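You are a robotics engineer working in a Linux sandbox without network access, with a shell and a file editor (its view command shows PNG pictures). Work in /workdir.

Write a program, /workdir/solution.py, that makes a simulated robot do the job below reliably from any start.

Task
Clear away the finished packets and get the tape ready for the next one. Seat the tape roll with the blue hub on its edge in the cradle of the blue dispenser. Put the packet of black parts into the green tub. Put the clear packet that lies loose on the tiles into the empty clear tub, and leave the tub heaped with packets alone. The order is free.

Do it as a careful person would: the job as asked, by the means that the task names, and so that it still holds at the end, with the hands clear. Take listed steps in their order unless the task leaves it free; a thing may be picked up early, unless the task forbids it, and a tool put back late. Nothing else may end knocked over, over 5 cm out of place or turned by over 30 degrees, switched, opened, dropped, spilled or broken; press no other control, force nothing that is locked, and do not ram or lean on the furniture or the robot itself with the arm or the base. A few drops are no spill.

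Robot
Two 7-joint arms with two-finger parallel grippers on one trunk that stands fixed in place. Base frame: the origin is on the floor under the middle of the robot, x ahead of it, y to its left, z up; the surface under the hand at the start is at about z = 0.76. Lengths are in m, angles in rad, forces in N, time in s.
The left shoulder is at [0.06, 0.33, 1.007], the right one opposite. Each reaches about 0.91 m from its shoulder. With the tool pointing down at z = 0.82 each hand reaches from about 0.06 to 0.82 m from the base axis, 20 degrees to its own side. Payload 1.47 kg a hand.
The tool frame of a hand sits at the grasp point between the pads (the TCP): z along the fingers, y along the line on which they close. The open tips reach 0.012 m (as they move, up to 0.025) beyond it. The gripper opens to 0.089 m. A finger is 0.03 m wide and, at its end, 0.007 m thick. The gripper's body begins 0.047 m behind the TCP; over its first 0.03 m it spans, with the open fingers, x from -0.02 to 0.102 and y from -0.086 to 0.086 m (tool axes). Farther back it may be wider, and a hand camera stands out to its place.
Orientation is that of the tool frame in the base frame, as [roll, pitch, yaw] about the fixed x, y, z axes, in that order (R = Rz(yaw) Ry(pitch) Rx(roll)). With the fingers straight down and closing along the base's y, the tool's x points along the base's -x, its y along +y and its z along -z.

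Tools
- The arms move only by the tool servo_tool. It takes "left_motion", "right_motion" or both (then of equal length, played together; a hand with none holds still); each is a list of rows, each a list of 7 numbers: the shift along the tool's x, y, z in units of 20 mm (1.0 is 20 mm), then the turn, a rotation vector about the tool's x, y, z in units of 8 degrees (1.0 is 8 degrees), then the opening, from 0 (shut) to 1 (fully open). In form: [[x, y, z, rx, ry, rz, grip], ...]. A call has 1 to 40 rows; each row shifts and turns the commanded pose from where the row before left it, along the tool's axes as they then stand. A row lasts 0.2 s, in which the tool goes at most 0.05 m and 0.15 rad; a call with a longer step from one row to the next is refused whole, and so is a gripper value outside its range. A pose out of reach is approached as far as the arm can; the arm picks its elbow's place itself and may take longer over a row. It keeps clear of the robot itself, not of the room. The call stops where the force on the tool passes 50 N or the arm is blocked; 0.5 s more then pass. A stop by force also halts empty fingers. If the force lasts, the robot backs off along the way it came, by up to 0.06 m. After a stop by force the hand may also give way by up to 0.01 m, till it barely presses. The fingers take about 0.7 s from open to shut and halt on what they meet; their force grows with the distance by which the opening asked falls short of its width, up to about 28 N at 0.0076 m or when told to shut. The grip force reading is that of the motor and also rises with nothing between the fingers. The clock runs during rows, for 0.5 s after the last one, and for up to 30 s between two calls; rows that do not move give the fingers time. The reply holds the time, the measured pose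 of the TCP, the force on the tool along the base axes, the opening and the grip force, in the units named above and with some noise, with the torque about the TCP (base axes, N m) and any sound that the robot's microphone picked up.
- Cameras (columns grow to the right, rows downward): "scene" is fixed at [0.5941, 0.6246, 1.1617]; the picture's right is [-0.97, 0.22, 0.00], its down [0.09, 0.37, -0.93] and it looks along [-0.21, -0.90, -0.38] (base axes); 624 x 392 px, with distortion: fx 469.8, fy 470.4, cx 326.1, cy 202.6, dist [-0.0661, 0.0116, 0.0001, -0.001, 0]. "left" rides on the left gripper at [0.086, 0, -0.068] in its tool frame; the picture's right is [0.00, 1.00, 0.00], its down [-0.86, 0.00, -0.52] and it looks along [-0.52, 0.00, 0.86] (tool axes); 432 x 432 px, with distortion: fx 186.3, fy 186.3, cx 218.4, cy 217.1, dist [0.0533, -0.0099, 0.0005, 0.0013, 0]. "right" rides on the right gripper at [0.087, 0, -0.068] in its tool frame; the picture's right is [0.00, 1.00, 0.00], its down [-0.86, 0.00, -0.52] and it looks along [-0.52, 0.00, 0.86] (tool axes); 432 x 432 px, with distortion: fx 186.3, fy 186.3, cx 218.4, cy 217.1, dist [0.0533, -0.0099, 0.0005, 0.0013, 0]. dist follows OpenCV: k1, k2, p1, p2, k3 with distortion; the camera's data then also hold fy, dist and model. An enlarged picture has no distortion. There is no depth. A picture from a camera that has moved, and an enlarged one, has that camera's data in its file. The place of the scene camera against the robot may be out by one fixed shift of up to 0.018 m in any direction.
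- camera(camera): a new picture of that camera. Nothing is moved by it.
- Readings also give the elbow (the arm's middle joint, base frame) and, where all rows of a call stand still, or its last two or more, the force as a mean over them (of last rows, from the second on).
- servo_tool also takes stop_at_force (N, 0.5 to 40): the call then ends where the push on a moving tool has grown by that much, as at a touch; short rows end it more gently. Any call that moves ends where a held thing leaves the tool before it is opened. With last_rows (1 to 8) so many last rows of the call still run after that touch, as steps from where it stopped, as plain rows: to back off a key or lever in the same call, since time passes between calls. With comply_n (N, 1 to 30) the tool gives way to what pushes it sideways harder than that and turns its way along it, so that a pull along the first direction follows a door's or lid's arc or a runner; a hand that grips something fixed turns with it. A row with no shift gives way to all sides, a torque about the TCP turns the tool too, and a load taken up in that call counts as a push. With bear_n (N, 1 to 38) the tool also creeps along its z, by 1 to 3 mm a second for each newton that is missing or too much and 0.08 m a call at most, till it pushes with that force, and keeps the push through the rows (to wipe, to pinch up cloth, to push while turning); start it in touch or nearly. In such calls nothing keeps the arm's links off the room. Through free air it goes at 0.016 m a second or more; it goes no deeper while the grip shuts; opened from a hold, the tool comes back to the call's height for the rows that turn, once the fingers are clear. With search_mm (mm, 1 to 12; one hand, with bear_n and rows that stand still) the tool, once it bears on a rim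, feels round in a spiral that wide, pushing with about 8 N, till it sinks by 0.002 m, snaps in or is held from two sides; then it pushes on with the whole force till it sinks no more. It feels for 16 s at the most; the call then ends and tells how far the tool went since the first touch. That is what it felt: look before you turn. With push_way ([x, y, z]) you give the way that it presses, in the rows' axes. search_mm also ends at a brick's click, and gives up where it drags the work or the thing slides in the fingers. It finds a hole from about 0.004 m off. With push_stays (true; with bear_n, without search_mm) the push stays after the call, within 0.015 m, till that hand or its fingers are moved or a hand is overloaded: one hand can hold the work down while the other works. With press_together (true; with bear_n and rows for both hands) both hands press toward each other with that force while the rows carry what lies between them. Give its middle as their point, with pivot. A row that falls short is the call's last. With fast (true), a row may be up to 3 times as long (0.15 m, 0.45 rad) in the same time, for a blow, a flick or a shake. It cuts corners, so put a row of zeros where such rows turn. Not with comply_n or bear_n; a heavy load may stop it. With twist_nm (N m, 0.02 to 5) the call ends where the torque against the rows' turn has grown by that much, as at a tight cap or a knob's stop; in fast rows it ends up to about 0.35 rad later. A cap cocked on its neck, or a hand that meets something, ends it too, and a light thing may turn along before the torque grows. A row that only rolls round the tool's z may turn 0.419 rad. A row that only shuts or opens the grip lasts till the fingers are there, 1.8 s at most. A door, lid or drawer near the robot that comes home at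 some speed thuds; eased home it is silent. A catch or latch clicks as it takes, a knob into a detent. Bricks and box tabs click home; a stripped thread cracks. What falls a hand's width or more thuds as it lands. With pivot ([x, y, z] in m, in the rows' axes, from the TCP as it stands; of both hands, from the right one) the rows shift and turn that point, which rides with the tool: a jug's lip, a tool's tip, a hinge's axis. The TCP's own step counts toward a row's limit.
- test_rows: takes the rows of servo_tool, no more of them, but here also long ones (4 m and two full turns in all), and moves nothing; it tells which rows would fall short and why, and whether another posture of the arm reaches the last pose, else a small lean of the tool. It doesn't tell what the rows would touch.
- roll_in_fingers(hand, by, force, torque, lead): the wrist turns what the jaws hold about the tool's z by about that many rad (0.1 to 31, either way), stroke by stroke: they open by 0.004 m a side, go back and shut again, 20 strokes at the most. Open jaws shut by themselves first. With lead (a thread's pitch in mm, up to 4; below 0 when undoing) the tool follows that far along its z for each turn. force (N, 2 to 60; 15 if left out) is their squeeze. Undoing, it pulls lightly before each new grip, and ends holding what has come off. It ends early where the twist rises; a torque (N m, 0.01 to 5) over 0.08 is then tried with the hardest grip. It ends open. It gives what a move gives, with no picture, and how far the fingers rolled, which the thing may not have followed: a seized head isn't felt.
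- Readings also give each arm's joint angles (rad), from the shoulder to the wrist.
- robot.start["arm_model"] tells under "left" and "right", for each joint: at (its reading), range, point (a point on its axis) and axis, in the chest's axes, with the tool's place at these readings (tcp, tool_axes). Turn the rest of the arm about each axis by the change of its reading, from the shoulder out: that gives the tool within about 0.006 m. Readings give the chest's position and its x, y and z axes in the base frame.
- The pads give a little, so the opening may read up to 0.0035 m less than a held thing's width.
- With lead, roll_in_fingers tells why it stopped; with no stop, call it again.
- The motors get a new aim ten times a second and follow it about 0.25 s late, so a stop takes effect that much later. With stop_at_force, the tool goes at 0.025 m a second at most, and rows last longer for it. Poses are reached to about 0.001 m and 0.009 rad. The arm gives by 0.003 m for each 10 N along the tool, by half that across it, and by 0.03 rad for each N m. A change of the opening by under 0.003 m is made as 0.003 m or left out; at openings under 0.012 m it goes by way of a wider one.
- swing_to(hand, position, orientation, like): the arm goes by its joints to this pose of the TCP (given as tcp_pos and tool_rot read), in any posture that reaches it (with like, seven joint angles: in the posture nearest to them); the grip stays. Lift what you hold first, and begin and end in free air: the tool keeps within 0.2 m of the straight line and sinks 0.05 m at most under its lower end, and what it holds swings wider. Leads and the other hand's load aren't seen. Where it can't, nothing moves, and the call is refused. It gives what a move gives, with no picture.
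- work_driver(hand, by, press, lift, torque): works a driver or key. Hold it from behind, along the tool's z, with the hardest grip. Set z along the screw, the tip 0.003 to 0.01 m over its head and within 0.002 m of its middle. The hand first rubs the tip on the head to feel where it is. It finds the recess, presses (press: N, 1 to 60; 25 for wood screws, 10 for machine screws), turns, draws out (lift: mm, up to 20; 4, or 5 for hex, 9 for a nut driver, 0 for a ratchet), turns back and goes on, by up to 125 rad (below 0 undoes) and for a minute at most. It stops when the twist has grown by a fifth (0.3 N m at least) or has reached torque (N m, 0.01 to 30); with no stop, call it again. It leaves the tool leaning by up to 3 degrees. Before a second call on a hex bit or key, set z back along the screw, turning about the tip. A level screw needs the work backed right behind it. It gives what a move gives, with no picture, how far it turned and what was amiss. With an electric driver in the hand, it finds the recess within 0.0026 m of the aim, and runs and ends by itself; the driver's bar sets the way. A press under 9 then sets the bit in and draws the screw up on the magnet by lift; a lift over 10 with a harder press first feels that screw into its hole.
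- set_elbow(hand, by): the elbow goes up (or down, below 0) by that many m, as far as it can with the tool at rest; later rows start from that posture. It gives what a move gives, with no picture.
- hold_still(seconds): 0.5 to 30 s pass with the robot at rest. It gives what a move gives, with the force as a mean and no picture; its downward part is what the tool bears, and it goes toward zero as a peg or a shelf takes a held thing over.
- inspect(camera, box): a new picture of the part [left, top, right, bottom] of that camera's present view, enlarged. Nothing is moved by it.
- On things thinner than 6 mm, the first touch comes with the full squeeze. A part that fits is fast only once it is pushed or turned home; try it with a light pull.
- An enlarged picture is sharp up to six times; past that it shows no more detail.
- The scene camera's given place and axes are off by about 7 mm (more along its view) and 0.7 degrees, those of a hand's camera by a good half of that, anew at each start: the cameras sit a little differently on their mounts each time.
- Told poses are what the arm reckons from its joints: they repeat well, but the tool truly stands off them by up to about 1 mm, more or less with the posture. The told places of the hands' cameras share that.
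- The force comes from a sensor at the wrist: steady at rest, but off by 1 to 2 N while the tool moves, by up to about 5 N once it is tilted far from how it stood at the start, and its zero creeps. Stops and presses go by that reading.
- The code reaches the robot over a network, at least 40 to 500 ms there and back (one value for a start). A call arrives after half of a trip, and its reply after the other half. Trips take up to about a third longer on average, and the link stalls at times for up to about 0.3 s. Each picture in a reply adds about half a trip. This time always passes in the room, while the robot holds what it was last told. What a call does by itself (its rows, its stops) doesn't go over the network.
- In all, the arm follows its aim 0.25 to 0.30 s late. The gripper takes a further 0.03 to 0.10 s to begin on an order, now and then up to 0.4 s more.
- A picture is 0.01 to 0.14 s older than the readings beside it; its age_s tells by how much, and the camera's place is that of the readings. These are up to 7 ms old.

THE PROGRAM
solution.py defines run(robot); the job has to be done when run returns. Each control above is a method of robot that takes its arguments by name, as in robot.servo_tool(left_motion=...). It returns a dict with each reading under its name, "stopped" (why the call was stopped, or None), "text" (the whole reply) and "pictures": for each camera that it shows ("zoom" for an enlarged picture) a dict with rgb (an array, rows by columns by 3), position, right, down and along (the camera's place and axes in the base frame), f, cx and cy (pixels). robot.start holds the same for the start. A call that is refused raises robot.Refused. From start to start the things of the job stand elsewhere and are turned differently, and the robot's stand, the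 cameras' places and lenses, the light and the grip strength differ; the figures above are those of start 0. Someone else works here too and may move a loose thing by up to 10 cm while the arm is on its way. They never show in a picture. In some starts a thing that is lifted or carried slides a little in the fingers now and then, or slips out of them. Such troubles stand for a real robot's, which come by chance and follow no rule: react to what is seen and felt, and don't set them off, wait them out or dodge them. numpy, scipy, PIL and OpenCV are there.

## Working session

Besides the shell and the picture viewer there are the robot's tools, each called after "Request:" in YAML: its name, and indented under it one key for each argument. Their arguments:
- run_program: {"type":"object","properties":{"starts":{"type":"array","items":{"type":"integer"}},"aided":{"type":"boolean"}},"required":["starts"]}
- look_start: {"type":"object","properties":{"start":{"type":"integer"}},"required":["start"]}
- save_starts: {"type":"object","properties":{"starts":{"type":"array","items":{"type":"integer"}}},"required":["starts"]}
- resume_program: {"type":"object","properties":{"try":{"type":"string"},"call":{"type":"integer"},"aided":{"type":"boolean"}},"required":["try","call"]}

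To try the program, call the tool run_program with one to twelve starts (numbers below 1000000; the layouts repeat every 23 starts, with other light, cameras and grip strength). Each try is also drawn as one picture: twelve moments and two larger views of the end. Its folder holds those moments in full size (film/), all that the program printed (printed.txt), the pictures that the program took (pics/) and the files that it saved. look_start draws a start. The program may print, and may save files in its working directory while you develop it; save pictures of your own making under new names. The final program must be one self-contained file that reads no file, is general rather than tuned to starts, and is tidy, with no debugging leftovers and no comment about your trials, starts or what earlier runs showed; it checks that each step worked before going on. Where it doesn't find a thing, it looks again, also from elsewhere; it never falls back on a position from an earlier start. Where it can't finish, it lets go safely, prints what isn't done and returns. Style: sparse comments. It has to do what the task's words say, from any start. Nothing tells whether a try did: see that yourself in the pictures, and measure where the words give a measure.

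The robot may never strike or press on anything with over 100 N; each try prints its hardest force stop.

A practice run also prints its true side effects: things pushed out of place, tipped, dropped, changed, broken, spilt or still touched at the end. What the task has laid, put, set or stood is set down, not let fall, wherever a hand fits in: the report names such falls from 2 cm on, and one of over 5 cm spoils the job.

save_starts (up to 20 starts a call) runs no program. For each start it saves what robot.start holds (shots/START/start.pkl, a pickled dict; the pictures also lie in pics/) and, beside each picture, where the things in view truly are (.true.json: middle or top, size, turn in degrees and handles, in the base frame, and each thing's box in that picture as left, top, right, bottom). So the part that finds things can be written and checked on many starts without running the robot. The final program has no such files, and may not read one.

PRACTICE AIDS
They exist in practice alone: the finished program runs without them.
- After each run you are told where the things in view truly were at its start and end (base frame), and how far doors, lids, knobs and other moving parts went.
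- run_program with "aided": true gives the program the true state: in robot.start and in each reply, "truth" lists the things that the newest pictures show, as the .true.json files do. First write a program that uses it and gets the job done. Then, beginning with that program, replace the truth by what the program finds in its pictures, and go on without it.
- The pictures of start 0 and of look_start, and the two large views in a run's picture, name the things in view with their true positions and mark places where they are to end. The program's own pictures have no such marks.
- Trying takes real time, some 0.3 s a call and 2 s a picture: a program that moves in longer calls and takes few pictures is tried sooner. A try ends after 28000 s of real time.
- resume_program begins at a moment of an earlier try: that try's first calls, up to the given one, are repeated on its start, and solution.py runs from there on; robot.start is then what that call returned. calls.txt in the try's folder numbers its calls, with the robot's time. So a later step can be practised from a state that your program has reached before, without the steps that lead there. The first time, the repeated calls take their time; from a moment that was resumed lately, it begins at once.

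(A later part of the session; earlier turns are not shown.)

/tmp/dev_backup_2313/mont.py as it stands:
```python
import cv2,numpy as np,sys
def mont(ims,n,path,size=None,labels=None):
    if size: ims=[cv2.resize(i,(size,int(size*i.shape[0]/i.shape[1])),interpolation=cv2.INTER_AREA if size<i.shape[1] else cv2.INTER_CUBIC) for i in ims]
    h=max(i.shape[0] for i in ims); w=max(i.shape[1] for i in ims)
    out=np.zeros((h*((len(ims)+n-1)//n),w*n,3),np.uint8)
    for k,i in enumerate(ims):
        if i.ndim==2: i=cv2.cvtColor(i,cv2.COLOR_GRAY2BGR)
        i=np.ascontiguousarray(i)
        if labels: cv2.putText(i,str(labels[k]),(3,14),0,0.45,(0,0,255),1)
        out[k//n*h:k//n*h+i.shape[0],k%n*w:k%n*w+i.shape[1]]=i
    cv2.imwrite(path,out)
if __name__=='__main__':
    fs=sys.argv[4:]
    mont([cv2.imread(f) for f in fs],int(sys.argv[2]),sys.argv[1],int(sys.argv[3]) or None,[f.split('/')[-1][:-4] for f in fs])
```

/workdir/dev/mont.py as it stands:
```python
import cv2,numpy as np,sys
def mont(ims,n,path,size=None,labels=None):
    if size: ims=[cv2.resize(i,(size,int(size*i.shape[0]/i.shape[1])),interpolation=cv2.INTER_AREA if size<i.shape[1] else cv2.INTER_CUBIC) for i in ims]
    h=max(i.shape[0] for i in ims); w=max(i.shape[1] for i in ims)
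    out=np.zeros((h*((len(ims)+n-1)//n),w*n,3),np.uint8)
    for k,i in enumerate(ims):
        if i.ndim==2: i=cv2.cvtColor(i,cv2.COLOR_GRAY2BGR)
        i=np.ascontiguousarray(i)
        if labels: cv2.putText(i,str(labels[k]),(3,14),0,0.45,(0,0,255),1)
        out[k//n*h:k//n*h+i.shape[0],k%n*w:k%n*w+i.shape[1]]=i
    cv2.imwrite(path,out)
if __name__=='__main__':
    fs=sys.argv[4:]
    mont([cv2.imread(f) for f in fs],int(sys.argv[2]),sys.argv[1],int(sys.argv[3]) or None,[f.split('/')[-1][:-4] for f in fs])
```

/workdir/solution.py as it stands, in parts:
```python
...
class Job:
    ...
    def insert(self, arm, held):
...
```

```bash
cd /workdir && md5sum solution.py runs/029_start2001/solution.py runs/030_start2023/solution.py && cat runs/029_*/printed.txt runs/030_*/printed.txt | sort | uniq -c && python3 - <<'EOF'
import glob,sys,cv2
sys.path.insert(0,'/workdir/dev')
from mont import mont
ds=sorted(glob.glob('/workdir/runs/029_*')+glob.glob('/workdir/runs/030_*'))
ims=[cv2.imread(d+'/film.png')[400:600,960:1280] for d in ds]
mont(ims,5,'/tmp/v/ends.png',380,[' '*8+d[-4:] for d in ds])
EOF
```

```text
69147aba50653b56dfcfe72f51f4a3c7  solution.py
69147aba50653b56dfcfe72f51f4a3c7  runs/029_start2001/solution.py
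69147aba50653b56dfcfe72f51f4a3c7  runs/030_start2023/solution.py
     23 Done: both packets are in their tubs and the roll is seated.
      1 black packet: the black packet has moved
      5 clear packet: the clear packet has moved
```

View /tmp/v/ends.png

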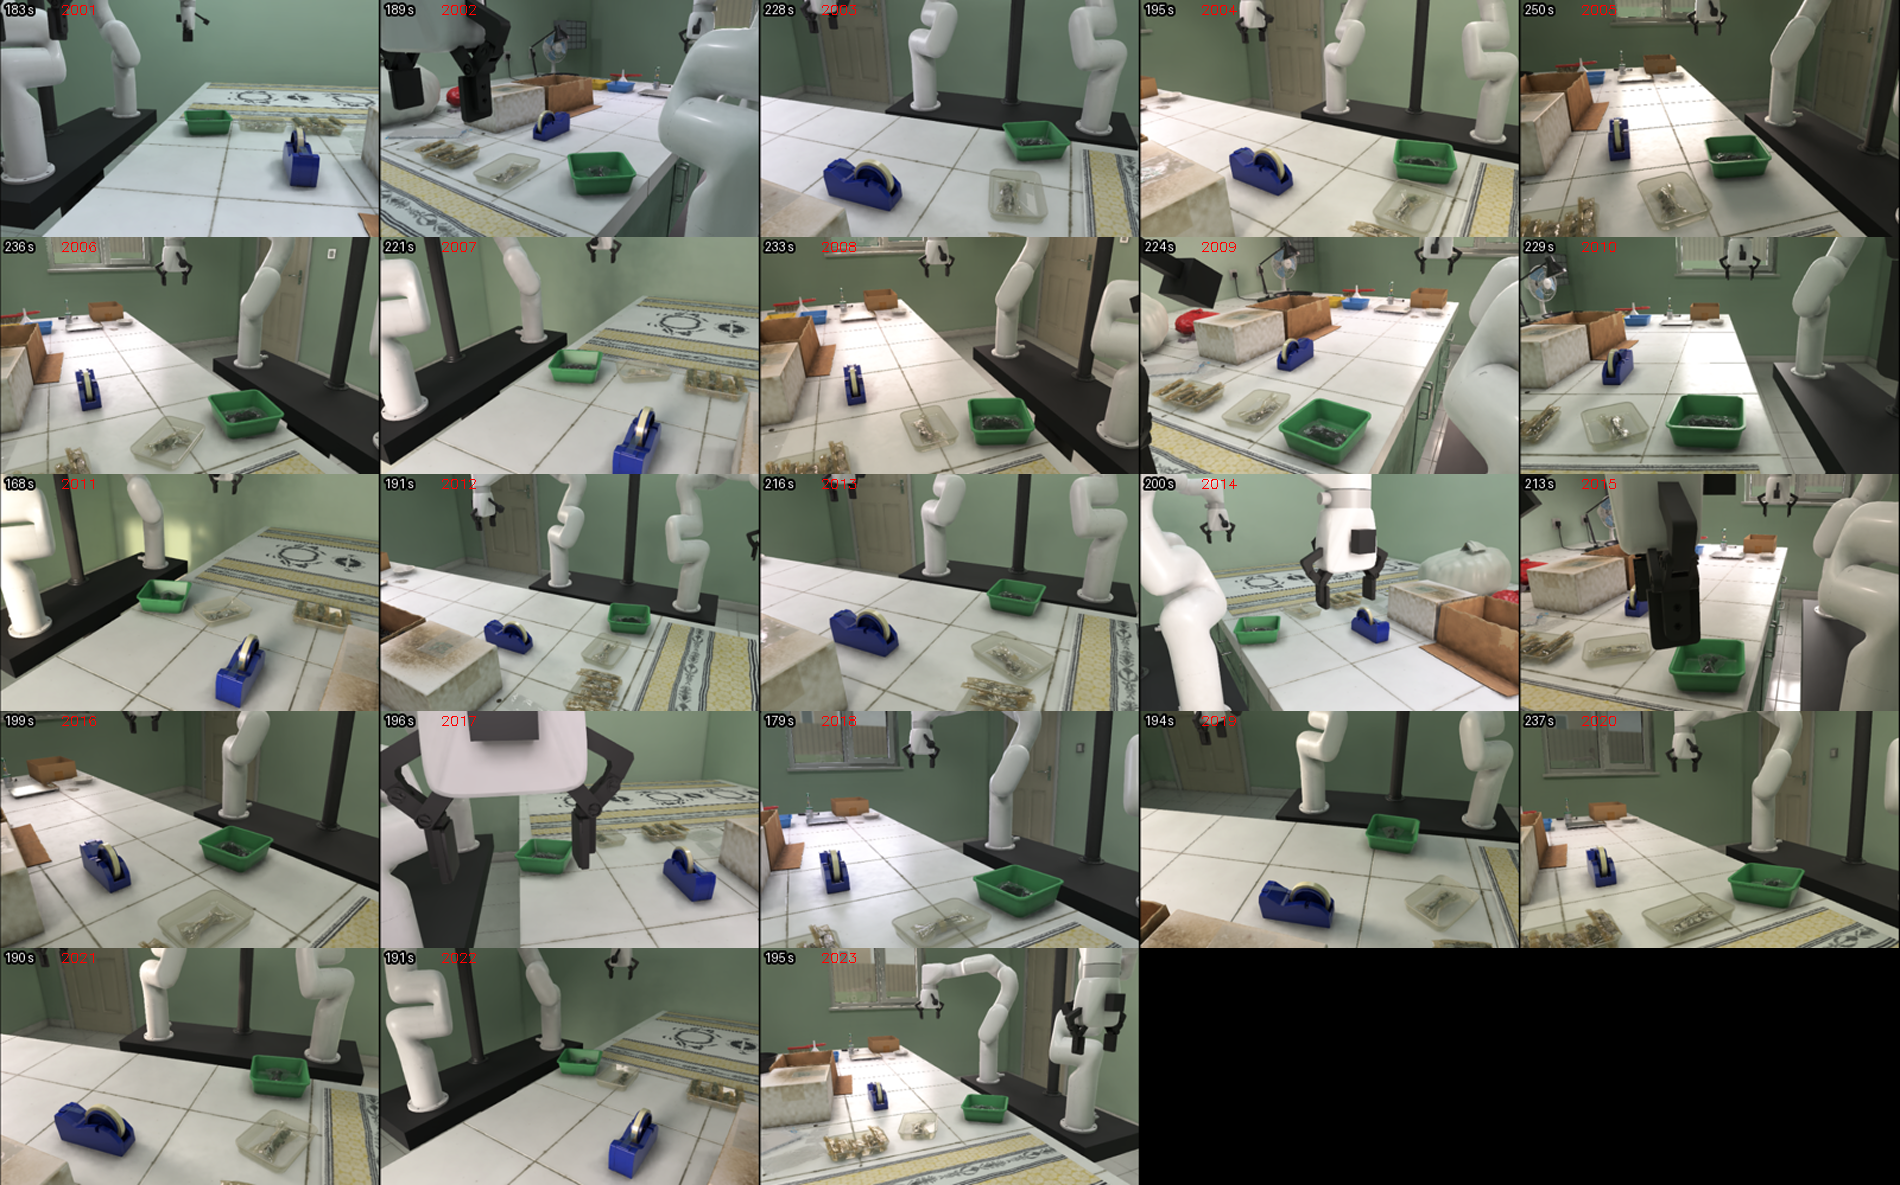

